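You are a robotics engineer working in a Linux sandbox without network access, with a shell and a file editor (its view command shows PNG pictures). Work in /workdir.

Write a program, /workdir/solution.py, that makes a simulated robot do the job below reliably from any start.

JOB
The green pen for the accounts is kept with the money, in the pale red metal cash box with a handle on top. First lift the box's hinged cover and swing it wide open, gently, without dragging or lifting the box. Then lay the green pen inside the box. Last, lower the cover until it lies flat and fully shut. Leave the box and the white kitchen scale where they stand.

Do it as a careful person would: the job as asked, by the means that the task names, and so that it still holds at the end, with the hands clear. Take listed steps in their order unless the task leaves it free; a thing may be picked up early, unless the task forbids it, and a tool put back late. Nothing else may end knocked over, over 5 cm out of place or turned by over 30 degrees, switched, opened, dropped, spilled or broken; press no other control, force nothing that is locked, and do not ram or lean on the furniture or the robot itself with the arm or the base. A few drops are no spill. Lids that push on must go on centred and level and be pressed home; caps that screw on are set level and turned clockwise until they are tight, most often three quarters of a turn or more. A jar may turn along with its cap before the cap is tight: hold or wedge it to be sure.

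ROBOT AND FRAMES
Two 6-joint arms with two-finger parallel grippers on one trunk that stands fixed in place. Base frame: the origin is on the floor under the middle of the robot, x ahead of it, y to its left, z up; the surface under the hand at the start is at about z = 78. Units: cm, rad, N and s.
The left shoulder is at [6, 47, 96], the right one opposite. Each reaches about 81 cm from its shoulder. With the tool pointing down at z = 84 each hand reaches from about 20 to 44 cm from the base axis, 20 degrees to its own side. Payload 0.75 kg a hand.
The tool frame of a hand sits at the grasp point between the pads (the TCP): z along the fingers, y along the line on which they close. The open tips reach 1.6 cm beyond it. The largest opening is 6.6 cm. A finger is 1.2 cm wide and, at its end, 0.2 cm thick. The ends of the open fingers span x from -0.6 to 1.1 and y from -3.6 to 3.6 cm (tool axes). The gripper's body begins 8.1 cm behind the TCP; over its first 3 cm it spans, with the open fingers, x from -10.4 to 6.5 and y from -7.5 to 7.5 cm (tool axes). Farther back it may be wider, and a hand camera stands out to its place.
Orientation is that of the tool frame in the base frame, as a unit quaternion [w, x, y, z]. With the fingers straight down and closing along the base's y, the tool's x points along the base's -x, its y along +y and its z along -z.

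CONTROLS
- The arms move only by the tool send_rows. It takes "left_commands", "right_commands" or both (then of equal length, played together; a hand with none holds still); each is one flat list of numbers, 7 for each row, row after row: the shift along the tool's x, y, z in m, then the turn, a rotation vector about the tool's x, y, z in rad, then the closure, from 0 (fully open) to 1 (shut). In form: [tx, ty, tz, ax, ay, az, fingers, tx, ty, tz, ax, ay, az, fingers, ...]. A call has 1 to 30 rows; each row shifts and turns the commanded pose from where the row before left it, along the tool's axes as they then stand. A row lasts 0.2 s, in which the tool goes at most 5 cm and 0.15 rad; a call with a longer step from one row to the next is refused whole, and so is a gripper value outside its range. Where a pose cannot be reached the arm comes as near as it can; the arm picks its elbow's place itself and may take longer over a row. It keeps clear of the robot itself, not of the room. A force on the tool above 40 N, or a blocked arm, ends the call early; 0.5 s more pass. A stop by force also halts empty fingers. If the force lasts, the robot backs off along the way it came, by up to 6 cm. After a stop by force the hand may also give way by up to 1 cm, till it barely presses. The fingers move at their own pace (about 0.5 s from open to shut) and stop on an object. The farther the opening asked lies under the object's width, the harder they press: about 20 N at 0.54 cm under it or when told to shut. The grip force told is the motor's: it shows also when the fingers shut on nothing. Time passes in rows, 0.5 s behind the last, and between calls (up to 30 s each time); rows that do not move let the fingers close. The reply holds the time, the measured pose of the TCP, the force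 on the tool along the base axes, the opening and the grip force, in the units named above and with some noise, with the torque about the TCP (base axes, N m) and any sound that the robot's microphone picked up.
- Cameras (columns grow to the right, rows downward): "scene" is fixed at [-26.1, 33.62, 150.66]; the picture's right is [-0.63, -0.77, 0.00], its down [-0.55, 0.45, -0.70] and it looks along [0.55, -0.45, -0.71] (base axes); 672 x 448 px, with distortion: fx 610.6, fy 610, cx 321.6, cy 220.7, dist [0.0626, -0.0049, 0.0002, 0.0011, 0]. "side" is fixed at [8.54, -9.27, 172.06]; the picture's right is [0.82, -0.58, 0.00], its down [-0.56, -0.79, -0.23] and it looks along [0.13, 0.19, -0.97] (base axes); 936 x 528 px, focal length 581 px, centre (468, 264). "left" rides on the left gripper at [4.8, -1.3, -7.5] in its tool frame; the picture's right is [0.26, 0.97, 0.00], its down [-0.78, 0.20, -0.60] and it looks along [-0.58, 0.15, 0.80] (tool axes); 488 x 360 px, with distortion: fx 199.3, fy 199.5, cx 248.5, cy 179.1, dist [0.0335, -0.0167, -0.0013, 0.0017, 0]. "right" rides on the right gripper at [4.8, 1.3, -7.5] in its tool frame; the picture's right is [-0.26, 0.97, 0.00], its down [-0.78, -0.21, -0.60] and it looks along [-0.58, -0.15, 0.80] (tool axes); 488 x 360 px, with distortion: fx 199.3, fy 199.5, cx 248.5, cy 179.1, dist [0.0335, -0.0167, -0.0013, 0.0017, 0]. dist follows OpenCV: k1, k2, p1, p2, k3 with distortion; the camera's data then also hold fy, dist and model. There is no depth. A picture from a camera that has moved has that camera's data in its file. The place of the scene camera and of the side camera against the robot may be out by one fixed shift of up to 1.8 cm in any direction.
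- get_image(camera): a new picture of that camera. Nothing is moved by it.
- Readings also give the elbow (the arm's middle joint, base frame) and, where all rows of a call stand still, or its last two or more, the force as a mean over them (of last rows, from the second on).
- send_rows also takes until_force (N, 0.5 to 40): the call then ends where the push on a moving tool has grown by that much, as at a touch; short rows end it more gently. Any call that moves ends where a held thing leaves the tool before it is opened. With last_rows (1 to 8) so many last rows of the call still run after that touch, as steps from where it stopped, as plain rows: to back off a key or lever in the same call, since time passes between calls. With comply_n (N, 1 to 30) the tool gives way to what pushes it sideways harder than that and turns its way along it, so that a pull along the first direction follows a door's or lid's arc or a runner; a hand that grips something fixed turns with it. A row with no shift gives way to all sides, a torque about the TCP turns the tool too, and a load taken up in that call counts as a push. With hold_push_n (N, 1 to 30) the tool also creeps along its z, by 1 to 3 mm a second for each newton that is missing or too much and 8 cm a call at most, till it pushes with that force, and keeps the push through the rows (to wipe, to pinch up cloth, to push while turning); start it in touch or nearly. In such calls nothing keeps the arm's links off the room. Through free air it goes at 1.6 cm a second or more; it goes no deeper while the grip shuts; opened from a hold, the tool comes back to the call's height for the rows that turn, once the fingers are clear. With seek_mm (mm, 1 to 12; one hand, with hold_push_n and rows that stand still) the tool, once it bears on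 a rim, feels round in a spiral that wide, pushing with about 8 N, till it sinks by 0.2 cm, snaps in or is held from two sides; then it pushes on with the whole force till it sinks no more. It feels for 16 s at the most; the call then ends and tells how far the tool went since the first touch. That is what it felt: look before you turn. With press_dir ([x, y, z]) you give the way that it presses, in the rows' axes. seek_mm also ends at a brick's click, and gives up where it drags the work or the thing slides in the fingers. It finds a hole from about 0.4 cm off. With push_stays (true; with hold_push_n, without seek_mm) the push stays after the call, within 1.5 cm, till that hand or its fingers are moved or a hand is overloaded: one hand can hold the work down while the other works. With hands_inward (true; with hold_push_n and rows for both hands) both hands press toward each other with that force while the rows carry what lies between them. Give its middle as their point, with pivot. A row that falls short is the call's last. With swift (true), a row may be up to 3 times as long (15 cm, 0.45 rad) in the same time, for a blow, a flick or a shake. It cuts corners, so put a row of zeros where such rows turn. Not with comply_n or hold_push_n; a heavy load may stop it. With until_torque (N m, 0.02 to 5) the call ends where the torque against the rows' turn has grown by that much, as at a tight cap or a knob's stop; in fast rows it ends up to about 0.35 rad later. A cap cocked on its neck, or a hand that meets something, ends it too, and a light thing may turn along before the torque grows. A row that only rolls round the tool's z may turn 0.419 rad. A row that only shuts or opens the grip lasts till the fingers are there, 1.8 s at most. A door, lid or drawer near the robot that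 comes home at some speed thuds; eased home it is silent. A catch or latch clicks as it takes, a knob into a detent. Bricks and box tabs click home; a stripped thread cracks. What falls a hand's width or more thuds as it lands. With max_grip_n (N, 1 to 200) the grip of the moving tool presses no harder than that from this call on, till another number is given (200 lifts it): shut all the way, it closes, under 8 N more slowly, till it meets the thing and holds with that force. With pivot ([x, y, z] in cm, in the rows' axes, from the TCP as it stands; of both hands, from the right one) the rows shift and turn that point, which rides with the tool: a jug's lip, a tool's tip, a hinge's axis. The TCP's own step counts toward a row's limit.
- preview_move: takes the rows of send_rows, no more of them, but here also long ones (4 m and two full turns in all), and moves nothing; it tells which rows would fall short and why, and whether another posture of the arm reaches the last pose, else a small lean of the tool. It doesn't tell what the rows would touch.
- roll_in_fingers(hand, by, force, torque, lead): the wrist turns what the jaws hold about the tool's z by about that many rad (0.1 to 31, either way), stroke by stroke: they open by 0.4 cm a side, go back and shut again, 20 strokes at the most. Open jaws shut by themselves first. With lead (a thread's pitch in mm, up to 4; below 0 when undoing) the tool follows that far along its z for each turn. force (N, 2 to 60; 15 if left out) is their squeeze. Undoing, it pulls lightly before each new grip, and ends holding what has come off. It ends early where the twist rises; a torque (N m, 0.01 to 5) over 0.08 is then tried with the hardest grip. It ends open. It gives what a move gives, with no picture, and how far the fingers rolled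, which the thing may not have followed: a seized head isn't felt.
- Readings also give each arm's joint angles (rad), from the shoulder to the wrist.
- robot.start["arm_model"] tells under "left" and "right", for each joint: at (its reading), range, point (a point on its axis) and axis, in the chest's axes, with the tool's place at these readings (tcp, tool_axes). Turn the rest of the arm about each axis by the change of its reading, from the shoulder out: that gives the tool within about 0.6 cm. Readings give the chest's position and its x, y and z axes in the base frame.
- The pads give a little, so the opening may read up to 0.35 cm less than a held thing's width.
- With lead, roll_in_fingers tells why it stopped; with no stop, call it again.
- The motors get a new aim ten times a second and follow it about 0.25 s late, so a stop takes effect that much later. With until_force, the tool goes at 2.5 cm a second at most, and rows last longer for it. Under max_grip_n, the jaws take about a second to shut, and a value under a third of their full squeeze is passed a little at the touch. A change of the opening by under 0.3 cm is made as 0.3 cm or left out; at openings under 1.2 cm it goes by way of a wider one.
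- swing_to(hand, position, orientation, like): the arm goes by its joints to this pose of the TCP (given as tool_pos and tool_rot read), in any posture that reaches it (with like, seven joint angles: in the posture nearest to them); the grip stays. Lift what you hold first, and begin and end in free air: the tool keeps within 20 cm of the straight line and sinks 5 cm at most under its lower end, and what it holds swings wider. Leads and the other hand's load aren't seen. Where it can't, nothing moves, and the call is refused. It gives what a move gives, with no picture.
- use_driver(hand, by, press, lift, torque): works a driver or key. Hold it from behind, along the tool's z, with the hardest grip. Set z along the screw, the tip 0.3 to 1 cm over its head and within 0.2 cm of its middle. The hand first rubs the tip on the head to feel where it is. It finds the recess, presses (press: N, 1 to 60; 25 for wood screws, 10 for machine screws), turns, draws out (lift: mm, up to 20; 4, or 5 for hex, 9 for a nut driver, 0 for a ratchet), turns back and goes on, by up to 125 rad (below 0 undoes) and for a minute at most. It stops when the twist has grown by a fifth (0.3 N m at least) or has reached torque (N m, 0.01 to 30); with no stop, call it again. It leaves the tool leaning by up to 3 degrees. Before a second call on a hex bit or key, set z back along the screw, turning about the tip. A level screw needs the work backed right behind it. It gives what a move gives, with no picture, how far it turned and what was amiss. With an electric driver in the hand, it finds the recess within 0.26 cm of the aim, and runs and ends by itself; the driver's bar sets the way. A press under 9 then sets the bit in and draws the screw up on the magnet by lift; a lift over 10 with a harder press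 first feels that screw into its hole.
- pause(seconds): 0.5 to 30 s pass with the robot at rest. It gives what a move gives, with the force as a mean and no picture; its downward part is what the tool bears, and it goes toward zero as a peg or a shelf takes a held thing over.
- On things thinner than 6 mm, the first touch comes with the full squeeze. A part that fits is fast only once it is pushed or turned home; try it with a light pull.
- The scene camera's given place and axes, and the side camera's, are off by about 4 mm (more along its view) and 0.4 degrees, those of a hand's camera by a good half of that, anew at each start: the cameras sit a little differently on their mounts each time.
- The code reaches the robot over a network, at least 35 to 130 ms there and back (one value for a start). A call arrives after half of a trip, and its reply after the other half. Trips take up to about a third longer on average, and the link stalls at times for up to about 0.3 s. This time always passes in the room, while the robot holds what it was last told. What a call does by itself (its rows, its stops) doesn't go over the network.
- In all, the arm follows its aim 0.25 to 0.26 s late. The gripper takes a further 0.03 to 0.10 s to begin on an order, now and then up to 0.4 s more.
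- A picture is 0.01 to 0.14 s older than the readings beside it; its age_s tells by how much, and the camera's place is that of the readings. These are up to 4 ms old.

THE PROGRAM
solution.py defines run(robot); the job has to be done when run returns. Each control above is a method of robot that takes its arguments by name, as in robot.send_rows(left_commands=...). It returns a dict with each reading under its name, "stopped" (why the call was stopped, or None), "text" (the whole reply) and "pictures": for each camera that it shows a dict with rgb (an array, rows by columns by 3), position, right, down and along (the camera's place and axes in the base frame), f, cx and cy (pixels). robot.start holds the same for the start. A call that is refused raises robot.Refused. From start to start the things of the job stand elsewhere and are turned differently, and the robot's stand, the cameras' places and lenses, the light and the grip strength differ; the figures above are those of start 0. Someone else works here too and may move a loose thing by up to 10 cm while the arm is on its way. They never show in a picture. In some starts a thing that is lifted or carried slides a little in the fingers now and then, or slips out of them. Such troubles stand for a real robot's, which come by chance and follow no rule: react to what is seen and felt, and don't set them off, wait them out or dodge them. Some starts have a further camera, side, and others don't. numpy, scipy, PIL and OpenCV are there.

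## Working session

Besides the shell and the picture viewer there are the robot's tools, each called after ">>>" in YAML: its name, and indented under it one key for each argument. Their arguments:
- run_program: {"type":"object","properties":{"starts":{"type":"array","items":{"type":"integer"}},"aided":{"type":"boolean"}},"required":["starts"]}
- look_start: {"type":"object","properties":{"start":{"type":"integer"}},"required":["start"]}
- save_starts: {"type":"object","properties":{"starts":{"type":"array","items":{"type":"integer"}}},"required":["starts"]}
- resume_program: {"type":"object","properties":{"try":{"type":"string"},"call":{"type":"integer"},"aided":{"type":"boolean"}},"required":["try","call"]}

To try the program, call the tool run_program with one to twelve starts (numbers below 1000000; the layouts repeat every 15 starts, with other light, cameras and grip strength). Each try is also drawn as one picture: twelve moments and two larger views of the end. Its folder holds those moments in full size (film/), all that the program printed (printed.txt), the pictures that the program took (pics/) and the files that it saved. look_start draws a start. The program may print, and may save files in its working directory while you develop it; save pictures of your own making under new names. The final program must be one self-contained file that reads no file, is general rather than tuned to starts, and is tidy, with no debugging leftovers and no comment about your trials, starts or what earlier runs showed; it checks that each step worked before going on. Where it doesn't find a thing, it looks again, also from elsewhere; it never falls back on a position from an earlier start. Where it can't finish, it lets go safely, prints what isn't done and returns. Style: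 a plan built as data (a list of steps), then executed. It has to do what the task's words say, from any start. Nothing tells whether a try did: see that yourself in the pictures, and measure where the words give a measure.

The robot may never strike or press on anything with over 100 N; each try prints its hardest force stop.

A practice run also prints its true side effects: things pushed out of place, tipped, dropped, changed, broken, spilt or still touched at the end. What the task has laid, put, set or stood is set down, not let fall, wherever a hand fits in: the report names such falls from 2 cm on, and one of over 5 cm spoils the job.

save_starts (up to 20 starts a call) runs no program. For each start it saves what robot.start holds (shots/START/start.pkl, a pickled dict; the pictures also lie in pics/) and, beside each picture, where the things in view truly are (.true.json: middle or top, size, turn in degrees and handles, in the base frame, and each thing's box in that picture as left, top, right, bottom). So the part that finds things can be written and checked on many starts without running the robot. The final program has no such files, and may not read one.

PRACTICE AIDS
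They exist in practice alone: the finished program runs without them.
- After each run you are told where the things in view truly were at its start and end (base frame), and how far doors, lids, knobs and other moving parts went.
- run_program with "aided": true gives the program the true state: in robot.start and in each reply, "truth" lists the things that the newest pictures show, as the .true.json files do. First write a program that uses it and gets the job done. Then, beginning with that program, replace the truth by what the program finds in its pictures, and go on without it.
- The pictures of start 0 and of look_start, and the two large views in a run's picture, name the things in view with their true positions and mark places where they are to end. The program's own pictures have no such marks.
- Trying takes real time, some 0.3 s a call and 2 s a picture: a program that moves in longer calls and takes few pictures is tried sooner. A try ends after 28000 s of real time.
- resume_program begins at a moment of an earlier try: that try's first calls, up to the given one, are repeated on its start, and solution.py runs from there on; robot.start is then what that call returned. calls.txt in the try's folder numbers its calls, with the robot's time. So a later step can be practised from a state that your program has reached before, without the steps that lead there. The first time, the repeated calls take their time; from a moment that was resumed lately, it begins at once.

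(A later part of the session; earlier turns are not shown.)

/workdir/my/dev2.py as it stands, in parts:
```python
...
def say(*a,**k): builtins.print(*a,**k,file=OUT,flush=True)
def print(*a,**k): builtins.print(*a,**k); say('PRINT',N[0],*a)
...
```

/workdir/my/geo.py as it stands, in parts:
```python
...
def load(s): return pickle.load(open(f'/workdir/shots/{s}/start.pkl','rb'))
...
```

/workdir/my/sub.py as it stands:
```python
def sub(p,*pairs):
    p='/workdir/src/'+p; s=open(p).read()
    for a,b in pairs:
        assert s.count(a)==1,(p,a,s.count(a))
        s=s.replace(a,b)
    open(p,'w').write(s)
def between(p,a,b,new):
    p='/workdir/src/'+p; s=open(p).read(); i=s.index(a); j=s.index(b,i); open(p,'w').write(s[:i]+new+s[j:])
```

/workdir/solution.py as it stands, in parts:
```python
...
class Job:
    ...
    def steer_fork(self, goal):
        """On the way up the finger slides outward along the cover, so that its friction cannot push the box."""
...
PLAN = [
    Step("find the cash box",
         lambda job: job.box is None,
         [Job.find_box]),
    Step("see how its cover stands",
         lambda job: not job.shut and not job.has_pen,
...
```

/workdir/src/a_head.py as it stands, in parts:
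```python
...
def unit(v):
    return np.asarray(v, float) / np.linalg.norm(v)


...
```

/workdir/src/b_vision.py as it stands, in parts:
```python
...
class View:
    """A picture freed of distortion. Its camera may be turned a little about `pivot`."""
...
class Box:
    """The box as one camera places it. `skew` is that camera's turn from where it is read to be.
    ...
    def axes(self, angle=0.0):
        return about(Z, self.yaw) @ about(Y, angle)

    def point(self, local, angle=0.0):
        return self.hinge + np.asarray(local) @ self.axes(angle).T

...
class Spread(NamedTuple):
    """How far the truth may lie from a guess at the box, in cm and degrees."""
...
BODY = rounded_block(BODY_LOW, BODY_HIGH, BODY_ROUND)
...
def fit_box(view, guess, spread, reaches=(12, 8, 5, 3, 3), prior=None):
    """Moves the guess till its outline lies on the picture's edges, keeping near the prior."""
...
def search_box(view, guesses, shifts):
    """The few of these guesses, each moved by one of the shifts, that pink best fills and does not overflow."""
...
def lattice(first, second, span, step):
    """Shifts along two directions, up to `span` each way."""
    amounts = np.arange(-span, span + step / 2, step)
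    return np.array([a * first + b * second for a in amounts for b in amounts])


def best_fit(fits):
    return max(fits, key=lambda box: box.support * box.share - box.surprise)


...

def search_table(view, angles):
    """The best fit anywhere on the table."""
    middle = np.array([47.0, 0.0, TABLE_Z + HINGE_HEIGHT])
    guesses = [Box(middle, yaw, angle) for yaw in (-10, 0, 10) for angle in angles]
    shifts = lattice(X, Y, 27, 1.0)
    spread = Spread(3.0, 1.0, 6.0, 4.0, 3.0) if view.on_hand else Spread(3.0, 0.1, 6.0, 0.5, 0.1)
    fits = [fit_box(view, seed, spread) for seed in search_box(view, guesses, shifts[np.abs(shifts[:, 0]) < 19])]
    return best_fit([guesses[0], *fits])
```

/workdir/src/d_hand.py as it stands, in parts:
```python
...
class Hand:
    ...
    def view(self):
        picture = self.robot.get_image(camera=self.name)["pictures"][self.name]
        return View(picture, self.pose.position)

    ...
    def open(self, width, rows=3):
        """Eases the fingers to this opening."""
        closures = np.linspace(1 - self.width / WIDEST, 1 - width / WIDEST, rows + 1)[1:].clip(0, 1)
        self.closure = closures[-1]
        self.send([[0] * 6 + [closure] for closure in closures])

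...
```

```bash
cd /workdir/my; export OMP_NUM_THREADS=1; cat > p_orbit.py <<'E'
def locate_box(view, guess, spread, angles=()):
    middle = guess.point(np.mean(BODY, axis=0))
    sight = unit(middle - view.position)
    across = unit(np.cross(sight, view.axes[:, 1]))
    ways = across, np.cross(sight, across)
    guesses = [replace(guess, angle=angle) for angle in {guess.angle, *angles}]
    seeds = search_box(view, guesses, lattice(*ways, 2.5 * spread.level, spread.level / 4))
    box = best_fit(fit_box(view, seed, spread, prior=guess) for seed in [*guesses, *seeds])
    for way in (*ways, np.zeros(3)):
        hops = [np.radians(side * spread.skew) * way for side in ((-1, 1) if way.any() else (0,))]
        seeds = [replace(box, hinge=box.hinge + np.cross(hop, middle - view.pivot), skew=box.skew + hop) for hop in hops]
        box = best_fit([box, *(fit_box(view, seed, spread, (24, 16, 12, 8, 5, 3, 3), guess) for seed in seeds)])
    return box
E
cat > x4.py <<'E'
from v import *
import pickle,time
from multiprocessing import Pool
cv2.setNumThreads(1)
A={(a['run'],a['start'],a['n']):a for a in pickle.load(open('all.pkl','rb'))}
R=[r for r in pickle.load(open('ref.pkl','rb'))]
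sc=lambda b:b['support']*b['share']-b['surprise']
R=[r for r in R if sc(r['ref'])-sc(r['cur'])>8 or (r['tag']=='fork_cover' and r['t']['angle']<50)]
def one(i):
    r=R[i]; a=A[r['id']]; out=[]
    for P in ((1,1,1),(0.65,)*3):
        pic=dict(a['pic']); pic['rgb']=np.clip(pic['rgb']*np.array(P),0,255).astype(np.uint8)
        v=View(pic,a['pivot']); t0=time.time(); b=locate_box(v,Box(**r['g']),Spread(*r['sp'])); out.append((vars(b),time.time()-t0))
    return out
if __name__=='__main__':
    with Pool(2) as p: O=p.map(one,range(len(R)),2)
    for r,o in zip(R,O):
        dd=[np.linalg.norm(b['hinge']-r['ref']['hinge']) for b,t in o]
        if max(dd)>0.5 or sc(r['ref'])-sc(r['cur'])>8: print(r['id'],r['tag'],'ref %.0f cur %.0f'%(sc(r['ref']),sc(r['cur'])),'new',[(round(sc(b)),round(float(d),1)) for (b,t),d in zip(o,dd)])
    print(len(R),'time',np.mean([t for o in O for b,t in o]))
E
python3 x4.py; PATCH=orbit python3 x4.py
```

```text
(20, 61, 32) fork_cover ref 103 cur 103 new [(103, 0.0), (102, 0.5)]
(20, 61, 114) look_into_box ref 124 cur 115 new [(115, 0.6), (194, 0.2)]
(20, 67, 33) fork_cover ref 126 cur 122 new [(122, 0.5), (121, 0.6)]
(20, 69, 33) fork_cover ref 131 cur 131 new [(131, 0.0), (121, 0.8)]
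(20, 69, 109) lay_pen ref 173 cur 158 new [(158, 0.2), (181, 0.2)]
(20, 72, 34) fork_cover ref 83 cur 83 new [(83, 0.0), (68, 1.1)]
(20, 74, 68) look_into_box ref 145 cur 15 new [(15, 4.8), (153, 0.1)]
(21, 61, 71) look_into_box ref 146 cur 131 new [(131, 0.3), (165, 0.2)]
(21, 72, 32) fork_cover ref 101 cur 99 new [(99, 0.0), (19, 6.4)]
(21, 75, 32) fork_cover ref 163 cur 161 new [(161, 0.0), (146, 0.9)]
(21, 76, 36) fork_cover ref 113 cur 88 new [(88, 3.5), (89, 3.8)]
(21, 80, 33) fork_cover ref 130 cur 130 new [(130, 0.0), (127, 0.6)]
(22, 77, 33) fork_cover ref 131 cur 131 new [(131, 0.0), (124, 0.8)]
(22, 82, 32) fork_cover ref 128 cur 128 new [(128, 0.0), (128, 1.1)]
(22, 84, 33) fork_cover ref 159 cur 135 new [(135, 1.1), (148, 0.8)]
(22, 85, 33) fork_cover ref 114 cur 113 new [(113, 0.0), (111, 0.9)]
(23, 81, 32) fork_cover ref 119 cur 119 new [(119, 0.0), (61, 0.5)]
(23, 86, 33) fork_cover ref 119 cur 119 new [(119, 0.0), (94, 0.6)]
(23, 87, 32) fork_cover ref 91 cur 87 new [(87, 0.0), (71, 0.7)]
(23, 89, 34) fork_cover ref 152 cur 152 new [(152, 0.0), (130, 1.5)]
(23, 91, 36) fork_cover ref 97 cur 67 new [(67, 2.6), (88, 0.1)]
(23, 95, 37) fork_cover ref 128 cur 128 new [(128, 0.0), (91, 1.7)]
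(23, 95, 125) lay_pen ref 169 cur 160 new [(160, 0.1), (182, 0.1)]
38 time 1.0090025632004989
(20, 61, 32) fork_cover ref 103 cur 103 new [(103, 0.0), (103, 0.6)]
(20, 61, 114) look_into_box ref 124 cur 115 new [(104, 1.4), (194, 0.2)]
(20, 67, 33) fork_cover ref 126 cur 122 new [(122, 0.5), (121, 0.6)]
(20, 69, 33) fork_cover ref 131 cur 131 new [(131, 0.0), (121, 0.8)]
(20, 69, 109) lay_pen ref 173 cur 158 new [(158, 0.2), (181, 0.2)]
(20, 72, 34) fork_cover ref 83 cur 83 new [(80, 0.1), (79, 1.0)]
(20, 74, 68) look_into_box ref 145 cur 15 new [(15, 4.8), (152, 0.1)]
(21, 61, 71) look_into_box ref 146 cur 131 new [(134, 0.3), (165, 0.2)]
(21, 72, 32) fork_cover ref 101 cur 99 new [(99, 0.0), (19, 6.4)]
(21, 75, 32) fork_cover ref 163 cur 161 new [(161, 0.0), (146, 0.9)]
(21, 76, 36) fork_cover ref 113 cur 88 new [(103, 0.0), (113, 0.9)]
(21, 80, 33) fork_cover ref 130 cur 130 new [(130, 0.0), (127, 0.6)]
(22, 77, 33) fork_cover ref 131 cur 131 new [(131, 0.0), (124, 0.8)]
(22, 78, 33) fork_cover ref 138 cur 138 new [(138, 0.0), (125, 0.9)]
(22, 82, 32) fork_cover ref 128 cur 128 new [(128, 0.0), (128, 1.1)]
(22, 84, 33) fork_cover ref 159 cur 135 new [(135, 1.1), (148, 0.8)]
(22, 85, 33) fork_cover ref 114 cur 113 new [(112, 0.0), (111, 0.9)]
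(23, 86, 33) fork_cover ref 119 cur 119 new [(119, 0.0), (94, 0.6)]
(23, 87, 32) fork_cover ref 91 cur 87 new [(90, 0.1), (72, 0.7)]
(23, 91, 36) fork_cover ref 97 cur 67 new [(69, 2.9), (91, 0.4)]
(23, 95, 37) fork_cover ref 128 cur 128 new [(128, 0.0), (134, 0.5)]
(23, 95, 125) lay_pen ref 169 cur 160 new [(160, 0.1), (182, 0.1)]
38 time 1.4651304201075905
```

```bash
cd /workdir/my; export OMP_NUM_THREADS=1; cat > p_skews.py <<'E'
def locate_box(view, guess, spread, angles=()):
    middle = guess.point(np.mean(BODY, axis=0))
    sight = unit(middle - view.position)
    across = unit(np.cross(sight, view.axes[:, 1]))
    ways = np.array([across, np.cross(sight, across), sight])
    guesses = [replace(guess, angle=angle) for angle in {guess.angle, *angles}]
    turned = [replace(guess, hinge=guess.hinge + np.cross(by, middle - view.pivot), skew=guess.skew + by)
              for by in np.radians(1.2*spread.skew) * np.vstack([ways, -ways])]
    shifts=lattice(*ways[:2], 2.5 * spread.level, spread.level / 4)
    seeds = search_box(view, guesses, shifts)+search_box(view, turned, shifts)
    box = best_fit(fit_box(view, seed, spread, prior=guess) for seed in [*guesses, *seeds])
    for _ in range(2):
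        box = best_fit([box, fit_box(view, box, spread, (24, 16, 12, 8, 5, 3, 3), guess)])
    return box
E
PATCH=skews python3 x4.py
```

```text
(20, 61, 32) fork_cover ref 103 cur 103 new [(112, 0.1), (103, 0.6)]
(20, 61, 114) look_into_box ref 124 cur 115 new [(123, 0.1), (194, 0.2)]
(20, 67, 33) fork_cover ref 126 cur 122 new [(122, 0.5), (121, 0.6)]
(20, 69, 33) fork_cover ref 131 cur 131 new [(135, 1.1), (121, 0.8)]
(20, 69, 109) lay_pen ref 173 cur 158 new [(158, 0.2), (181, 0.2)]
(20, 72, 34) fork_cover ref 83 cur 83 new [(83, 0.0), (81, 1.0)]
(20, 74, 68) look_into_box ref 145 cur 15 new [(145, 0.0), (153, 0.1)]
(21, 61, 71) look_into_box ref 146 cur 131 new [(145, 0.0), (165, 0.2)]
(21, 72, 32) fork_cover ref 101 cur 99 new [(110, 0.2), (19, 6.4)]
(21, 75, 32) fork_cover ref 163 cur 161 new [(161, 0.0), (146, 0.9)]
(21, 76, 36) fork_cover ref 113 cur 88 new [(103, 0.0), (115, 0.9)]
(21, 78, 33) fork_cover ref 136 cur 136 new [(137, 1.0), (133, 0.3)]
(21, 80, 33) fork_cover ref 130 cur 130 new [(142, 0.5), (127, 0.6)]
(22, 77, 33) fork_cover ref 131 cur 131 new [(131, 0.0), (124, 0.8)]
(22, 78, 33) fork_cover ref 138 cur 138 new [(138, 0.0), (125, 0.9)]
(22, 82, 32) fork_cover ref 128 cur 128 new [(128, 0.0), (128, 1.1)]
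(22, 84, 33) fork_cover ref 159 cur 135 new [(152, 0.8), (148, 0.8)]
(22, 85, 33) fork_cover ref 114 cur 113 new [(115, 0.0), (111, 0.9)]
(23, 86, 33) fork_cover ref 119 cur 119 new [(119, 0.0), (94, 0.6)]
(23, 87, 32) fork_cover ref 91 cur 87 new [(92, 0.0), (71, 0.7)]
(23, 91, 36) fork_cover ref 97 cur 67 new [(94, 3.4), (90, 0.4)]
(23, 95, 37) fork_cover ref 128 cur 128 new [(128, 0.0), (137, 0.5)]
(23, 95, 125) lay_pen ref 169 cur 160 new [(160, 0.1), (182, 0.1)]
38 time 1.2127587952111896
```

```bash
cd /workdir/my; export OMP_NUM_THREADS=1; python3 - <<'E'
from sub import *
between('b_vision.py','def locate_box(','def search_table(','''def locate_box(view, guess, spread, angles=()):
    """The best fit near the guess, tried from each of the angles, from other skews and from shifts of each."""
    middle = guess.point(np.mean(BODY, axis=0))
    sight = unit(middle - view.position)
    across = unit(np.cross(sight, view.axes[:, 1]))
    ways = np.array([across, np.cross(sight, across), sight])
    guesses = [replace(guess, angle=angle) for angle in {guess.angle, *angles}]
    skewed = [replace(guess, hinge=guess.hinge + np.cross(by, middle - view.pivot), skew=guess.skew + by)
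              for by in np.radians(1.2 * spread.skew) * np.vstack([ways, -ways])]
    shifts = lattice(ways[0], ways[1], 2.5 * spread.level, spread.level / 4)
    seeds = [*guesses, *search_box(view, guesses, shifts), *search_box(view, skewed, shifts)]
    box = best_fit(fit_box(view, seed, spread, prior=guess) for seed in seeds)
    for _ in range(2):
        box = best_fit([box, fit_box(view, box, spread, (24, 16, 12, 8, 5, 3, 3), guess)])
    return box


''')
E
sed -n '/^def locate_box/,/^def search_table/p' ../src/b_vision.py | tail -8
cat > x5.py <<'E'
from v import *
import pickle,time
from multiprocessing import Pool
cv2.setNumThreads(1)
A=[a for a in pickle.load(open('all.pkl','rb')) if a['fit'] and a['tag']=='swing_cover_up' and a['cam']=='right' and a['run']>=22]
V=dict(A=Spread(0.5,0.4,0.7,10,1.0),B=Spread(1.0,0.6,0.7,10,1.5),C=Spread(2.5,1.5,0.5,10,5))
def one(i):
    a=A[i]; v=View(a['pic'],a['pivot']); g=Box(**a['guess']); t=Box(**a['box'])
    return {k:(lambda b:(b.angle-t.angle,b.trusted,b.share,b.surprise))(locate_box(v,g,s,a['angles'])) for k,s in V.items()}
if __name__=='__main__':
    with Pool(2) as p: O=p.map(one,range(len(A)),2)
    for k in V:
        e=np.array([o[k] for o,a in zip(O,A) if a['start']!=91]); print(k,'mean %.2f sd %.2f min %.1f max %.1f bad %d share %.2f/%.2f'%(e[:,0].mean(),e[:,0].std(),e[:,0].min(),e[:,0].max(),(e[:,1]==0).sum(),np.median(e[:,2]),e[:,2].min()))
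    for o,a in zip(O,A):
        if a['start'] in(91,95): print(a['start'],a['n'],a['box']['angle'],{k:np.round(x,2).tolist() for k,x in o.items()})
E
time python3 x5.py
```

```text
    seeds = [*guesses, *search_box(view, guesses, shifts), *search_box(view, skewed, shifts)]
    box = best_fit(fit_box(view, seed, spread, prior=guess) for seed in seeds)
    for _ in range(2):
        box = best_fit([box, fit_box(view, box, spread, (24, 16, 12, 8, 5, 3, 3), guess)])
    return box


def search_table(view, angles):
A mean -0.03 sd 0.77 min -2.0 max 1.3 bad 1 share 0.76/0.60
B mean 0.16 sd 1.05 min -3.0 max 2.0 bad 0 share 0.78/0.62
C mean 0.25 sd 1.77 min -5.1 max 3.8 bad 0 share 0.78/0.62
91 52 73.1 {'A': [-1.64, 1.0, 0.65, 29.51], 'B': [-1.59, 1.0, 0.72, 25.53], 'C': [0.0, 1.0, 0.76, 5.68]}
91 55 91.0 {'A': [-5.15, 0.0, 0.54, 13.11], 'B': [-2.94, 0.0, 0.55, 11.61], 'C': [-1.32, 0.0, 0.57, 2.71]}
91 58 91.8 {'A': [-4.28, 0.0, 0.6, 21.03], 'B': [-2.36, 1.0, 0.78, 24.63], 'C': [-0.09, 1.0, 0.77, 4.0]}
91 61 92.2 {'A': [-4.24, 1.0, 0.6, 18.28], 'B': [-2.89, 1.0, 0.8, 24.04], 'C': [-0.8, 1.0, 0.82, 3.77]}
91 63 92.5 {'A': [-4.63, 0.0, 0.57, 17.75], 'B': [-0.71, 1.0, 0.81, 25.62], 'C': [1.94, 1.0, 0.79, 5.73]}
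91 66 92.4 {'A': [-4.18, 0.0, 0.59, 18.8], 'B': [-3.42, 0.0, 0.56, 7.03], 'C': [1.98, 1.0, 0.77, 5.59]}
91 69 92.3 {'A': [-3.34, 0.0, 0.5, 17.53], 'B': [-0.97, 1.0, 0.73, 23.67], 'C': [-13.9, 1.0, 0.65, 9.91]}
91 72 92.2 {'A': [-3.77, 0.0, 0.58, 17.91], 'B': [-1.2, 1.0, 0.71, 22.87], 'C': [2.39, 1.0, 0.69, 5.29]}
91 75 92.1 {'A': [-3.66, 1.0, 0.66, 34.28], 'B': [-3.77, 1.0, 0.74, 15.17], 'C': [1.82, 1.0, 0.82, 4.5]}
91 77 92.0 {'A': [-4.52, 0.0, 0.81, 45.63], 'B': [-3.41, 1.0, 0.75, 18.15], 'C': [1.39, 1.0, 0.79, 4.14]}
91 80 91.8 {'A': [-4.31, 0.0, 0.83, 45.23], 'B': [-3.6, 1.0, 0.82, 18.87], 'C': [1.2, 1.0, 0.79, 4.23]}
95 54 66.9 {'A': [1.31, 0.0, 0.6, 2.91], 'B': [0.11, 1.0, 0.62, 3.62], 'C': [0.25, 1.0, 0.62, 0.95]}
95 57 67.6 {'A': [-0.03, 1.0, 0.66, 9.71], 'B': [0.24, 1.0, 0.65, 3.29], 'C': [0.34, 1.0, 0.64, 0.5]}
95 60 88.5 {'A': [-0.44, 1.0, 0.62, 8.67], 'B': [0.11, 1.0, 0.67, 9.22], 'C': [1.83, 1.0, 0.68, 2.54]}
95 62 90.6 {'A': [-0.33, 1.0, 0.68, 7.1], 'B': [-0.53, 1.0, 0.68, 3.22], 'C': [3.82, 1.0, 0.7, 1.18]}
95 64 92.1 {'A': [-0.1, 1.0, 0.66, 5.96], 'B': [-0.28, 1.0, 0.76, 9.64], 'C': [-0.05, 1.0, 0.76, 1.59]}
real	2m29.996s
user	4m52.189s
sys	0m1.285s
```

```bash
cd /workdir/runs; grep -h -E "draw_fork_out|check_open" */out.txt | grep -o -E "(draw_fork_out|check_open).*lid [0-9.]+" | awk '{print $1,$NF}' | awk '$2>40' | sort -k2 -n | head -20; ls /workdir/my/*.md /workdir/*.md /workdir/my/*.txt 2>/dev/null; ls
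```

```text
draw_fork_out 69.6
check_open 89.4
draw_fork_out 89.4
check_open 90.6
check_open 90.6
draw_fork_out 90.6
draw_fork_out 90.6
check_open 90.8
draw_fork_out 90.8
check_open 91.1
draw_fork_out 91.1
check_open 91.2
draw_fork_out 91.2
check_open 91.3
check_open 91.3
check_open 91.3
check_open 91.3
draw_fork_out 91.3
draw_fork_out 91.3
draw_fork_out 91.3
002_start14
003_start14
006_start9
007_start9
008_start9
009_start9
010_start0
010_start1
010_start12
010_start13
011_start1
011_start12
012_start60
012_start65
012_start68
012_start73
013_start68
014_start68
015_start68
016_start68
017_start68
018_start62
018_start63
018_start66
018_start71
018_start83
018_start88
019_start63
019_start71
019_start83
019_start88
020_start61
020_start64
020_start67
020_start69
020_start70
020_start72
020_start74
021_start61
021_start67
021_start72
021_start75
021_start76
021_start78
021_start80
021_start81
022_start72
022_start77
022_start78
022_start79
022_start81
022_start82
022_start84
022_start85
023_start81
023_start86
023_start87
023_start89
023_start90
023_start91
023_start92
023_start93
023_start94
023_start95
```

```bash
cd /workdir/runs; grep -l -E "draw_fork_out.*lid 69.6" */out.txt; f=$(grep -l -E "draw_fork_out.*lid 69.6" */out.txt | head -1); grep -B6 -A6 -E "draw_fork_out.*lid 69.6" $f | cut -c1-200; python3 - <<'E'
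import json,glob
f=sorted(glob.glob('/workdir/shots/0/pics/*scene*.true.json'))[0]
for t in json.load(open(f)):
    if 'lid' in t.get('name',''): print(t)
E
```

```text
022_start81/out.txt
PRINT 186 Trouble in the step 'see how its cover stands': the left arm was stopped: stopped in row 3 (left hand): the force on the tool passed its limit at 46 N (the readings are from after the stop);
!! 187 watch_box ['stopped in row 3 (left hand): the force on the tool passed its limit at 47 N (the readings are from after the stop); the commanded pose is now the measured one']
187 watch_box t=294 w 6.55 2.47 fork 33 | lid 69.8 box [26.7, 8.3] 10 pen ([24.5, 6.3, 79.8], 100.0, 6)
PRINT 187 Trouble in the step 'see how its cover stands': the left arm was stopped: stopped in row 3 (left hand): the force on the tool passed its limit at 47 N (the readings are from after the stop);
!! 188 put_cover_down ['stopped in row 5 (right hand): the force on the tool passed its limit at 40 N (the readings are from after the stop); the commanded pose is now the measured one']
188 put_cover_down t=295 w 6.55 2.47 fork 33 | lid 68.4 box [26.7, 8.6] 11 pen ([24.4, 6.4, 79.8], 101.0, 5)
191 draw_fork_out t=300 w 6.55 4.56 fork None | lid 69.6 box [26.8, 8.3] 11 pen ([24.4, 6.0, 79.7], 101.0, 5)
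!! 194 rest_hands ['stopped in row 8 (left hand): the force on the tool passed its limit at 48 N (the readings are from after the stop); the commanded pose is now the measured one']
194 rest_hands t=307 w 6.6 4.56 fork None | lid 100.0 box [21.7, 20.2] 4 pen ([22.9, 16.8, 81.6], 94.0, 19)
PRINT 194 Not done: see how its cover stands; lift the cover by its handle; swing the cover wide open; lay the green pen in the box; lower the cover; shut the cover; take the hands clear.Traceback (most recent call last):
  File "<stdin>", line 4, in <module>
AttributeError: 'str' object has no attribute 'get'
```

```bash
cd /workdir; python3 - <<'E'
import json,glob,pickle
f=sorted(glob.glob('/workdir/shots/0/pics/*scene*.true.json'))[0]
d=json.load(open(f))
print(json.dumps(d)[:2500])
E
ls /workdir /workdir/my | head -120; ls runs/002_start14 runs/003_start14; cat runs/003_start14/printed.txt | tail -30 | cut -c1-200
```

```text
{"time_s": 0.0, "things": [{"name": "cash box lid", "centre": [29.0, 11.0, 84.7], "handles": [[24.6, 11.0, 87.6]], "moves": "turns", "axis": [0.0, 1.0, 0.0], "pivot": [36.2, 11.0, 84.1], "now": -0.0, "shut_open": [0.0, 100.0], "box": [110, 197, 280, 321]}, {"name": "pen", "centre": [21.1, -6.0, 78.5], "size": [14.2, 1.2, 1.0], "yaw": -90.0, "tilt": 0, "foot_top_z": [78.0, 79.0], "box": [284, 235, 355, 278]}, {"name": "coriander drawer", "centre": [48.2, -6.2, 102.4], "handles": [[40.4, -6.2, 101.9]], "moves": "slides", "axis": [-1.0, 0.0, 0.0], "now": 0.0, "shut_open": [0.0, 11.3], "box": [186, 24, 263, 100]}, {"name": "cardamom drawer", "centre": [48.2, -6.2, 111.9], "handles": [[40.4, -6.2, 111.4]], "moves": "slides", "axis": [-1.0, 0.0, 0.0], "now": 0.0, "shut_open": [0.0, 11.3], "box": [175, -13, 241, 42]}, {"name": "coriander packet", "centre": [50.0, -6.2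, 100.9], "corners": [[54.3, -9.4, 101.2], [54.3, -3.0, 101.2], [45.7, -3.0, 101.2], [45.7, -9.4, 101.2]], "top_z": 102.1, "box": [188, 38, 205, 47]}, {"name": "cumin drawer", "centre": [48.2, 6.1, 102.4], "handles": [[40.4, 6.1, 101.9]], "moves": "slides", "axis": [-1.0, 0.0, 0.0], "now": 0.0, "shut_open": [0.0, 11.3], "box": [105, 51, 195, 132]}, {"name": "cloves drawer", "centre": [48.2, 6.1, 111.9], "handles": [[40.4, 6.1, 111.4]], "moves": "slides", "axis": [-1.0, 0.0, 0.0], "now": 0.0, "shut_open": [0.0, 11.3], "box": [110, -14, 180, 55]}, {"name": "cumin packet", "centre": [50.0, 6.1, 100.9], "corners": [[54.3, 2.9, 101.2], [54.3, 9.3, 101.2], [45.8, 9.3, 101.2], [45.7, 2.9, 101.2]], "top_z": 102.1}, {"name": "pepper drawer", "centre": [48.2, -18.5, 102.4], "handles": [[40.4, -18.5, 101.9]], "moves": "slides", "axis": [-1.0, 0.0, 0.0], "now": 0.0, "shut_open": [0.0, 11.3], "box": [261, -2, 323, 71]}, {"name": "fenugreek drawer", "centre": [48.2, -18.5, 111.9], "handles": [[40.4, -18.5, 111.4]], "moves": "slides", "axis": [-1.0, 0.0, 0.0], "now": -0.0, "shut_open": [0.0, 11.3], "box": [273, -12, 323, 2]}, {"name": "dried anchovies drawer", "centre": [48.2, -6.2, 121.4], "handles": [[40.4, -6.2, 120.9]], "moves": "slides", "axis": [-1.0, 0.0, 0.0], "now": 0.0, "shut_open": [0.0, 11.3]}, {"name": "curry powder drawer", "centre": [48.2, 18.4, 111.9], "handles": [[40.4, 18.4, 111.4]], "moves": "slides", "axis": [-1.0, 0.0, 0.0], "now": 0.0, "shut_open": [0.0, 11.3], "box": [-11, 22, 84, 108]}, {"name": "sugar drawer", "centre": [48.2, 6.1, 121.4], "handles": [[40.4, 6.1, 120.9]], "moves": "slides",
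/workdir:
my
pics
runs
shots
solution.py
src
start0

/workdir/my:
D.pkl
D2.pkl
M.pkl
R_base_bright.pkl
R_base_dim.pkl
R_base_plain.pkl
R_dark_dim.pkl
R_dark_plain.pkl
R_darkcost_dim.pkl
R_darkcost_plain.pkl
R_in1_dim.pkl
R_in1_plain.pkl
R_sur_plain.pkl
all.pkl
b_inner.py
cal.py
col.py
dev1.py
dev2.py
e1.py
exp1.py
fv.py
geo.py
l0.png
lg.py
lv.py
m2.py
m3.py
m4.py
m5.py
m6.py
mk.sh
model.py
p_cost.py
p_dark.py
p_orbit.py
p_skews.py
q1.py
q10.py
q11.py
q2.py
q3.py
q4.py
q5.py
q6.py
q7.py
q8.py
q9.py
r0.png
r1.py
r2.py
r3.py
r4.py
r5.py
r6.py
r7.py
r8.py
r9.py
ref.pkl
s1.py
s2.py
s3.py
s4.py
s5.py
s6.py
sc0.png
sc1.png
sd0.png
sheet.py
sm.py
src_bak1
sub.py
t.png
t1.py
t2.py
t3.py
t_left.png
t_right.png
tile.py
v.py
w1.py
w10.py
w11.py
w12.py
w13.py
w14.py
w15.py
w16.py
w17.py
w18.py
w19.py
w2.py
w20.py
w3.py
w4.py
w5.py
w6.py
w7.py
w8.py
w9.py
x1.py
x2.py
x3.py
x4.py
x5.py
xlib.py
runs/002_start14:
calls.txt
film
film.png
log.pkl
pics
printed.txt
solution.py

runs/003_start14:
calls.txt
film
film.png
log.pkl
pics
printed.txt
solution.py
park t=3.4 left cmd [  0.  28. 114.] err [-0.15 -0.37 -0.15] rot [-0.17 -0.61  0.33] F [-2.1, -10.7, 7.0] w 6.59 0.1 q [ 1.89 -0.47  0.    1.76 -0.01  1.86  1.09] lid [-0.0]
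[[ 0.14 -0.94  0.31]
 [-0.91  0.    0.42]
 [-0.4  -0.34 -0.85]]
over t=7.4 right cmd [ 24.44  -0.76 101.23] err [ 0.07  0.08 -0.51] rot [-0.67 -0.26 -0.19] F [3.4, 13.8, 4.3] w 6.59 0.1 q [ 1.26  0.17  0.    1.64 -0.23  0.84 -0.28] lid [-0.0]
 right [('cash box lid', [33.8, 6.0, 84.7], -0.0), ('pen', [27.8, -16.2, 78.5], -112.0), ('cash box', [33.9, 6.0, 81.0], -90.0)]
near t=9.4 right cmd [27.85  3.89 91.86] err [-0.24 -0.33  0.12] rot [-0.23 -0.15  0.17] F [-5.3, -15.9, 0.6] w 4.02 0.0 q [ 1.22  0.41  0.    1.57 -0.25  0.64 -0.27] lid [-0.0]
settle t=10.2 right cmd [28.09  4.21 91.74] err [-0.16 -0.24  0.18] rot [-0.27 -0.45  0.25] F [-6.4, -18.1, -1.4] w 4.02 0.0 q [ 1.22  0.43  0.    1.55 -0.25  0.64 -0.27] lid [-0.0]
 right [('cash box lid', [33.8, 6.0, 84.7], -0.0), ('pen', [27.8, -16.2, 78.5], -112.0), ('cash box', [33.9, 6.0, 81.0], -90.0)]
at t=12.3 right cmd [29.58  6.24 87.65] err [-0.11 -0.1   0.19] rot [-0.41 -0.23  0.02] F [-7.8, -17.5, 2.3] w 4.02 0.0 q [ 1.2   0.56  0.    1.46 -0.25  0.6  -0.27] lid [-0.0]
 right [('cash box lid', [33.8, 6.0, 84.7], -0.0), ('pen', [27.8, -16.2, 78.5], -112.0), ('cash box', [33.9, 6.0, 81.0], -90.0)]
grip t=16.6 right cmd [29.58  6.24 87.65] err [ 0.4  -0.08  0.35] rot [ 0.03 -0.07 -0.21] F [-2.2, -9.8, 3.2] w 0.78 17.0 q [ 1.19  0.56  0.    1.46 -0.24  0.59 -0.28] lid [-0.0]
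 right [('cash box lid', [33.7, 6.0, 84.7], -0.0), ('pen', [27.8, -16.2, 78.5], -112.0), ('cash box', [33.8, 6.0, 81.0], -90.0)]
arc15 t=18.6 right cmd [30.88  6.24 90.53] err [-0.67 -0.09 -1.55] rot [-1.49  1.06  0.12] F [-6.4, -10.8, -6.9] w 0.78 17.2 q [ 1.18  0.56  0.    1.41 -0.19  0.67 -0.34] lid [4.8]
 scene [('cash box lid', [33.8, 6.0, 85.3], 4.8), ('pen', [27.8, -16.2, 78.5], -112.0), ('cash box', [33.8, 6.0, 81.0], -90.0)]
arc30 t=20.7 right cmd [32.88  6.24 92.98] err [-0.54  0.08 -0.64] rot [-0.52  0.34  0.26] F [-7.7, -12.8, -5.6] w 0.78 16.9 q [ 1.12  0.57  0.    1.28 -0.03  0.8  -0.49] lid [22.8]
 scene [('cash box lid', [34.8, 6.0, 87.5], 22.8), ('pen', [27.8, -16.2, 78.5], -112.0), ('cash box', [34.2, 6.0, 81.0], -90.0)]
arc45 t=22.8 right cmd [35.45  6.24 94.83] err [-0.72  0.08  0.07] rot [-0.14  0.23  0.13] F [-15.7, -21.5, -5.0] w 0.78 17.4 q [ 1.04  0.62  0.    1.08  0.14  1.   -0.61] lid [39.1]
 scene [('cash box lid', [36.0, 5.9, 89.1], 39.2), ('pen', [27.8, -16.2, 78.5], -112.0), ('cash box', [34.1, 5.8, 81.0], -89.0)]
 right [('cash box lid', [36.0, 5.9, 89.1], 39.2), ('pen', [27.8, -16.2, 78.5], -112.0), ('cash box', [34.1, 5.8, 81.0], -89.0)]
release t=24.7 right cmd [35.45  6.24 94.83] err [-0.52  0.04  0.16] rot [0.   0.29 0.57] F [-11.4, -14.9, -2.2] w 2.03 1.3 q [ 1.03  0.63  0.    1.07  0.15  1.   -0.62] lid [37.2]
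 scene [('cash box lid', [35.8, 5.9, 89.0], 37.2), ('pen', [27.8, -16.2, 78.5], -112.0), ('cash box', [34.1, 5.8, 81.0], -89.0)]
back t=26.8 right cmd [ 34.75   3.69 100.21] err [ 0.07  0.15 -1.53] rot [-1.31  1.04  0.15] F [12.9, 22.4, 2.4] w 1.99 0.1 q [ 1.01  0.54  0.    1.09  0.14  1.1  -0.62] lid [-0.0]
 scene [('cash box lid', [34.0, 5.8, 84.7], -0.0), ('pen', [27.8, -16.2, 78.5], -112.0), ('cash box', [34.1, 5.8, 81.0], -89.0)]
 right [('cash box lid', [34.0, 5.8, 84.7], -0.0), ('pen', [27.8, -16.2, 78.5], -112.0), ('cash box', [34.1, 5.8, 81.0], -89.0)]
```

```bash
cd /workdir/my; cat mk.sh; cat > exp2.py <<'E'

def experiment(job):
    job.steer_fork(job.fork_angle + 60 - job.angle)
    def now():
        job.robot.get_image(camera='right'); return TRUE['cash box lid']['now']
    for k in range(9):
        a=now()
        job.steer_fork(job.fork_angle-9); job.robot.pause(seconds=2); b=now()
        say('EXP fork',round(job.fork_angle+9),'lid',a,'after lowering the fork by 9:',b)
        if a>88: break
        job.steer_fork(job.fork_angle+9+3)
    raise SystemExit
PLAN[3].actions[2:]=[experiment]
_run2=run
def run(robot):
    try: _run2(robot)
    except SystemExit: pass
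E
cat ../src/*.py dev2.py exp2.py > ../solution.py
```

```text
#!/bin/bash
cd /workdir; if [ "$1" = final ]; then cat src/*.py > solution.py; else cat src/*.py my/dev2.py > solution.py; fi; python3 -m py_compile solution.py && rm -rf __pycache__
```

>>> run_program:
  starts: [90,92,86]
  aided: true

```text
start 90: the program ran to its end; ended at 120 s after 102 calls; force stops 0; side effects: none; picture: runs/024_start90/film.png
truly, at the start (base frame, cm): cash box lid middle [29.0, 11.0, 84.7], turned to -0.0 degrees (shut 0.0, open 100.0); pen middle [21.1, -6.0, 78.5], turned -90.0 degrees; coriander drawer middle [48.2, -6.1, 102.4], slid to 0.0 (shut 0.0, open 11.3); cardamom drawer middle [48.2, -6.1, 111.9], slid to 0.0 (shut 0.0, open 11.3); cumin drawer middle [48.2, 6.2, 102.4], slid to 0.0 (shut 0.0, open 11.3); cloves drawer middle [48.2, 6.2, 111.9], slid to 0.0 (shut 0.0, open 11.3); coriander packet middle [50.0, -6.1, 100.9]; curry powder drawer middle [48.2, 18.5, 111.9], slid to 0.0 (shut 0.0, open 11.3); dried anchovies drawer middle [48.2, -6.1, 121.4], slid to 0.0 (shut 0.0, open 11.3); pepper drawer middle [48.2, -18.4, 102.4], slid to 0.0 (shut 0.0, open 11.3); turmeric drawer middle [48.2, 18.5, 102.4], slid to 0.0 (shut 0.0, open 11.3); sugar drawer middle [48.2, 6.2, 121.4], slid to 0.0 (shut 0.0, open 11.3); fenugreek drawer middle [48.2, -18.4, 111.9], slid to 0.0 (shut 0.0, open 11.3); salt drawer middle [48.2, 18.5, 121.4], slid to 0.0 (shut 0.0, open 11.3); pepper packet middle [50.0, -18.4, 100.9]; cash box middle [29.1, 11.0, 81.0], turned -90.0 degrees
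truly, at the end (base frame, cm): cash box lid middle [36.7, 11.2, 91.4], turned to 88.7 degrees (shut 0.0, open 100.0); pen middle [21.1, -6.0, 78.5], turned -90.0 degrees; cash box top [29.2, 11.1, 78.3], turned -89.0 degrees; coin middle [32.4, 5.0, 78.5], turned -87.0 degrees; coin middle [32.0, 8.2, 78.5], turned -96.0 degrees; coin middle [28.9, 4.8, 78.5], turned -79.0 degrees; coin middle [28.7, 8.4, 78.5], turned -83.0 degrees; cash box middle [29.2, 11.1, 81.0], turned -89.0 degrees; coin middle [32.2, 11.7, 78.5], turned -91.0 degrees; coin middle [25.1, 4.8, 78.5], turned -85.0 degrees; coin middle [28.8, 11.5, 78.5], turned -79.0 degrees; coin middle [25.3, 8.1, 78.5], turned -87.0 degrees; cumin drawer middle [48.2, 6.2, 102.4], slid to 0.0 (shut 0.0, open 11.3); coin middle [32.1, 14.9, 78.5], turned -82.0 degrees; coin middle [25.0, 11.4, 78.5], turned -83.0 degrees; coriander drawer middle [48.2, -6.1, 102.4], slid to 0.0 (shut 0.0, open 11.3)
truly, parts that move: cash box lid turns from 0 (shut) to 100 (open) degrees: -0 at the start, -0 to 88.7 on the way, 88.7 at the end; coriander drawer slides from 0 (shut) to 113 (open) mm: 0 at the start, 0 to 0 on the way, 0 at the end; cardamom drawer slides from 0 (shut) to 113 (open) mm: 0 at the start, 0 to 0 on the way, 0 at the end; cumin drawer slides from 0 (shut) to 113 (open) mm: 0 at the start, 0 to 0 on the way, 0 at the end; cloves drawer slides from 0 (shut) to 113 (open) mm: 0 at the start, 0 to 0 on the way, 0 at the end; curry powder drawer slides from 0 (shut) to 113 (open) mm: 0 at the start, 0 to 0 on the way, 0 at the end; dried anchovies drawer slides from 0 (shut) to 113 (open) mm: 0 at the start, 0 to 0 on the way, 0 at the end; pepper drawer slides from 0 (shut) to 113 (open) mm: 0 at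 the start, 0 to 0 on the way, 0 at the end

start 92: the program ran to its end; ended at 126 s after 102 calls; force stops 0; side effects: none; picture: runs/024_start92/film.png
truly, at the start (base frame, cm): cash box lid middle [35.6, 6.0, 84.7], turned to -0.0 degrees (shut 0.0, open 100.0); pen middle [27.5, -19.4, 78.5], turned -75.0 degrees; curry powder drawer middle [53.2, 13.4, 111.9], slid to 0.0 (shut 0.0, open 11.3); coriander drawer middle [53.2, -11.2, 102.4], slid to 0.0 (shut 0.0, open 11.3); cardamom drawer middle [53.2, -11.2, 111.9], slid to 0.0 (shut 0.0, open 11.3); cloves drawer middle [53.2, 1.1, 111.9], slid to 0.0 (shut 0.0, open 11.3); turmeric drawer middle [53.2, 13.4, 102.4], slid to 0.0 (shut 0.0, open 11.3); cumin drawer middle [53.2, 1.1, 102.4], slid to 0.0 (shut 0.0, open 11.3); salt drawer middle [53.2, 13.4, 121.4], slid to 0.0 (shut 0.0, open 11.3); sugar drawer middle [53.2, 1.1, 121.4], slid to 0.0 (shut 0.0, open 11.3); pepper drawer middle [53.2, -23.5, 102.4], slid to 0.0 (shut 0.0, open 11.3); dried anchovies drawer middle [53.2, -11.2, 121.4], slid to 0.0 (shut 0.0, open 11.3); sugar packet middle [55.0, 1.1, 119.9], turned -90.0 degrees; fenugreek drawer middle [53.2, -23.5, 111.9], slid to 0.0 (shut 0.0, open 11.3); dried anchovies packet middle [55.0, -11.2, 119.9], turned -90.0 degrees; kitchen scale tare button middle [37.1, -22.5, 79.9], slid to -0.0 (shut 0.0, open 0.2)
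truly, at the end (base frame, cm): cash box lid middle [43.5, 6.3, 91.3], turned to 89.9 degrees (shut 0.0, open 100.0); pen middle [27.5, -19.4, 78.5], turned -75.0 degrees; cash box top [35.9, 6.2, 78.3], turned -90.0 degrees; coin middle [39.0, 0.0, 78.5], turned -88.0 degrees; coin middle [38.7, 3.3, 78.5], turned -96.0 degrees; coin middle [35.5, -0.1, 78.5], turned -80.0 degrees; coin middle [35.3, 3.5, 78.5], turned -83.0 degrees; cash box middle [35.9, 6.2, 81.0], turned -90.0 degrees; cumin drawer middle [53.2, 1.1, 102.4], slid to 0.0 (shut 0.0, open 11.3); coin middle [38.9, 6.8, 78.5], turned -92.0 degrees; coin middle [35.5, 6.6, 78.5], turned -80.0 degrees; coin middle [31.9, 3.3, 78.5], turned -88.0 degrees; coriander drawer middle [53.2, -11.2, 102.4], slid to 0.0 (shut 0.0, open 11.3); coin middle [38.9, 10.0, 78.5], turned -83.0 degrees; kitchen scale middle [45.7, -17.0, 78.9], turned -90.0 degrees; coin middle [35.2, 10.1, 78.5], turned -79.0 degrees
truly, parts that move: cash box lid turns from 0 (shut) to 100 (open) degrees: -0 at the start, -0 to 89.9 on the way, 89.9 at the end; curry powder drawer slides from 0 (shut) to 113 (open) mm: 0 at the start, 0 to 0 on the way, 0 at the end; coriander drawer slides from 0 (shut) to 113 (open) mm: 0 at the start, 0 to 0 on the way, 0 at the end; cardamom drawer slides from 0 (shut) to 113 (open) mm: 0 at the start, 0 to 0 on the way, 0 at the end; cloves drawer slides from 0 (shut) to 113 (open) mm: 0 at the start, 0 to 0 on the way, 0 at the end; turmeric drawer slides from 0 (shut) to 113 (open) mm: 0 at the start, 0 to 0 on the way, 0 at the end; cumin drawer slides from 0 (shut) to 113 (open) mm: 0 at the start, 0 to 0 on the way, 0 at the end; salt drawer slides from 0 (shut) to 113 (open) mm: 0 at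 the start, 0 to 0 on the way, 0 at the end

start 86: the program ran to its end; ended at 120 s after 106 calls; force stops 0; side effects: none; picture: runs/024_start86/film.png
truly, at the start (base frame, cm): cash box lid middle [44.9, 1.0, 84.7], turned to -0.0 degrees (shut 0.0, open 100.0); pen middle [31.1, -18.5, 78.5], turned 73.0 degrees; turmeric drawer middle [58.2, 13.5, 102.4], slid to 0.0 (shut 0.0, open 11.3); curry powder drawer middle [58.2, 13.5, 111.9], slid to 0.0 (shut 0.0, open 11.3); cumin drawer middle [58.2, 1.2, 102.4], slid to 0.0 (shut 0.0, open 11.3); cloves drawer middle [58.2, 1.2, 111.9], slid to 0.0 (shut 0.0, open 11.3); cardamom drawer middle [58.2, -11.1, 111.9], slid to 0.0 (shut 0.0, open 11.3); curry powder packet middle [60.0, 13.5, 110.4], turned -90.0 degrees; cash box middle [45.0, 1.0, 81.0], turned -90.0 degrees; coriander drawer middle [58.2, -11.1, 102.4], slid to 0.0 (shut 0.0, open 11.3); cloves packet middle [60.0, 1.1, 110.4], turned -90.0 degrees; cardamom packet middle [60.0, -11.1, 110.4], turned -90.0 degrees; salt drawer middle [58.2, 13.5, 121.4], slid to 0.0 (shut 0.0, open 11.3); fenugreek drawer middle [58.2, -23.4, 111.9], slid to 0.0 (shut 0.0, open 11.3); dried anchovies drawer middle [58.2, -11.1, 121.4], slid to 0.0 (shut 0.0, open 11.3); sugar drawer middle [58.2, 1.2, 121.4], slid to 0.0 (shut 0.0, open 11.3)
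truly, at the end (base frame, cm): cash box lid middle [52.7, 1.2, 91.3], turned to 89.7 degrees (shut 0.0, open 100.0); pen middle [31.1, -18.5, 78.5], turned 73.0 degrees; cash box top [45.0, 1.2, 78.3], turned -90.0 degrees; coin middle [48.2, -5.0, 78.5], turned -88.0 degrees; coriander drawer middle [58.2, -11.1, 102.4], slid to 0.0 (shut 0.0, open 11.3); coin middle [44.7, -5.1, 78.5], turned -80.0 degrees; coin middle [47.9, -1.7, 78.5], turned -97.0 degrees; coin middle [44.5, -1.5, 78.5], turned -83.0 degrees; cash box middle [45.0, 1.2, 81.0], turned -90.0 degrees; coin middle [48.0, 1.8, 78.5], turned -92.0 degrees; coin middle [40.9, -5.1, 78.5], turned -86.0 degrees; cumin drawer middle [58.2, 1.2, 102.4], slid to 0.0 (shut 0.0, open 11.3); coin middle [44.6, 1.6, 78.5], turned -80.0 degrees; coin middle [41.1, -1.7, 78.5], turned -88.0 degrees; kitchen scale middle [55.0, -22.0, 78.9], turned -90.0 degrees; coin middle [48.0, 4.9, 78.5], turned -83.0 degrees
truly, parts that move: cash box lid turns from 0 (shut) to 100 (open) degrees: -0 at the start, -0 to 89.7 on the way, 89.7 at the end; turmeric drawer slides from 0 (shut) to 113 (open) mm: 0 at the start, 0 to 0 on the way, 0 at the end; curry powder drawer slides from 0 (shut) to 113 (open) mm: 0 at the start, 0 to 0 on the way, 0 at the end; cumin drawer slides from 0 (shut) to 113 (open) mm: 0 at the start, 0 to 0 on the way, 0 at the end; cloves drawer slides from 0 (shut) to 113 (open) mm: 0 at the start, 0 to 0 on the way, 0 at the end; cardamom drawer slides from 0 (shut) to 113 (open) mm: 0 at the start, 0 to 0 on the way, 0 at the end; coriander drawer slides from 0 (shut) to 113 (open) mm: 0 at the start, 0 to 0 on the way, 0 at the end; salt drawer slides from 0 (shut) to 113 (open) mm: 0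 at the start, 0 to 0 on the way, 0 at the end
```

```bash
cd /workdir/runs; grep EXP 024_*/out.txt; cd ../my; ./mk.sh
```

```text
024_start86/out.txt:EXP fork 72 lid 69.1 after lowering the fork by 9: 70.2
024_start86/out.txt:EXP fork 75 lid 71.7 after lowering the fork by 9: 72.6
024_start86/out.txt:EXP fork 78 lid 76.9 after lowering the fork by 9: 76.9
024_start86/out.txt:EXP fork 81 lid 78.9 after lowering the fork by 9: 79.0
024_start86/out.txt:EXP fork 84 lid 82.2 after lowering the fork by 9: 82.8
024_start86/out.txt:EXP fork 87 lid 83.9 after lowering the fork by 9: 84.7
024_start86/out.txt:EXP fork 90 lid 86.4 after lowering the fork by 9: 87.0
024_start86/out.txt:EXP fork 93 lid 89.7 after lowering the fork by 9: 89.7
024_start90/out.txt:EXP fork 72 lid 66.0 after lowering the fork by 9: 66.8
024_start90/out.txt:EXP fork 75 lid 70.2 after lowering the fork by 9: 69.4
024_start90/out.txt:EXP fork 78 lid 74.3 after lowering the fork by 9: 72.1
024_start90/out.txt:EXP fork 81 lid 76.3 after lowering the fork by 9: 75.5
024_start90/out.txt:EXP fork 84 lid 80.4 after lowering the fork by 9: 80.2
024_start90/out.txt:EXP fork 87 lid 82.0 after lowering the fork by 9: 83.1
024_start90/out.txt:EXP fork 90 lid 84.3 after lowering the fork by 9: 85.4
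024_start90/out.txt:EXP fork 93 lid 88.5 after lowering the fork by 9: 88.7
024_start92/out.txt:EXP fork 69 lid 69.5 after lowering the fork by 9: 65.9
024_start92/out.txt:EXP fork 72 lid 74.0 after lowering the fork by 9: 69.7
024_start92/out.txt:EXP fork 75 lid 75.6 after lowering the fork by 9: 73.1
024_start92/out.txt:EXP fork 78 lid 78.9 after lowering the fork by 9: 77.2
024_start92/out.txt:EXP fork 81 lid 82.2 after lowering the fork by 9: 80.5
024_start92/out.txt:EXP fork 84 lid 83.8 after lowering the fork by 9: 83.9
024_start92/out.txt:EXP fork 87 lid 86.9 after lowering the fork by 9: 87.0
024_start92/out.txt:EXP fork 90 lid 89.7 after lowering the fork by 9: 89.9
```

```bash
cd /workdir/my; python3 - <<'E'
import pickle,numpy as np
np.set_printoptions(precision=2,suppress=True)
for st in (86,90,92):
    L=pickle.load(open(f'../runs/024_start{st}/log.pkl','rb')); prev=None
    print(st)
    for n,tag,name,kw,r in L:
        if name=='get_image' and n>48:
            t=[x for x in r.get('truth',[]) if x['name']=='cash box lid']
            p=np.array(r['right_tool_pos']); h=np.array(t[0]['pivot']); d=p-h
            print('  (%.1f %.1f w%.1f)'%(np.degrees(np.arctan2(d[2],-d[0])),t[0]['now'],r['right_gripper_width']),end='')
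    print()
E
```

```text
86
  (74.2 69.1 w5.1)  (61.6 70.2 w4.8)  (75.8 71.7 w5.2)  (62.1 72.6 w4.9)  (80.0 76.9 w5.3)  (65.5 76.9 w5.0)  (82.2 78.9 w5.4)  (67.0 79.0 w5.1)  (84.7 82.2 w5.4)  (70.9 82.8 w5.1)  (86.7 83.9 w5.4)  (75.7 84.7 w5.4)  (88.6 86.4 w5.4)  (79.5 87.0 w5.4)  (91.7 89.7 w5.4)  (81.4 89.7 w5.4)
90
  (79.3 66.0 w5.2)  (68.4 66.8 w4.9)  (82.2 70.2 w5.2)  (70.2 69.4 w5.0)  (85.1 74.3 w5.4)  (72.9 72.1 w5.1)  (87.6 76.3 w5.4)  (76.4 75.5 w5.1)  (90.4 80.4 w5.4)  (80.3 80.2 w5.4)  (91.8 82.0 w5.4)  (83.6 83.1 w5.4)  (94.5 84.3 w5.4)  (86.9 85.4 w5.4)  (96.9 88.5 w5.4)  (89.5 88.7 w5.4)
92
  (80.5 69.5 w4.9)  (66.1 65.9 w4.6)  (83.8 74.0 w4.9)  (70.5 69.7 w4.6)  (85.4 75.6 w5.2)  (73.2 73.1 w4.9)  (88.9 78.9 w5.3)  (77.4 77.2 w5.0)  (91.8 82.2 w5.4)  (80.7 80.5 w5.2)  (93.8 83.8 w5.5)  (84.6 83.9 w5.2)  (96.2 86.9 w5.5)  (88.0 87.0 w5.4)  (99.6 89.7 w5.5)  (91.7 89.9 w5.4)
```

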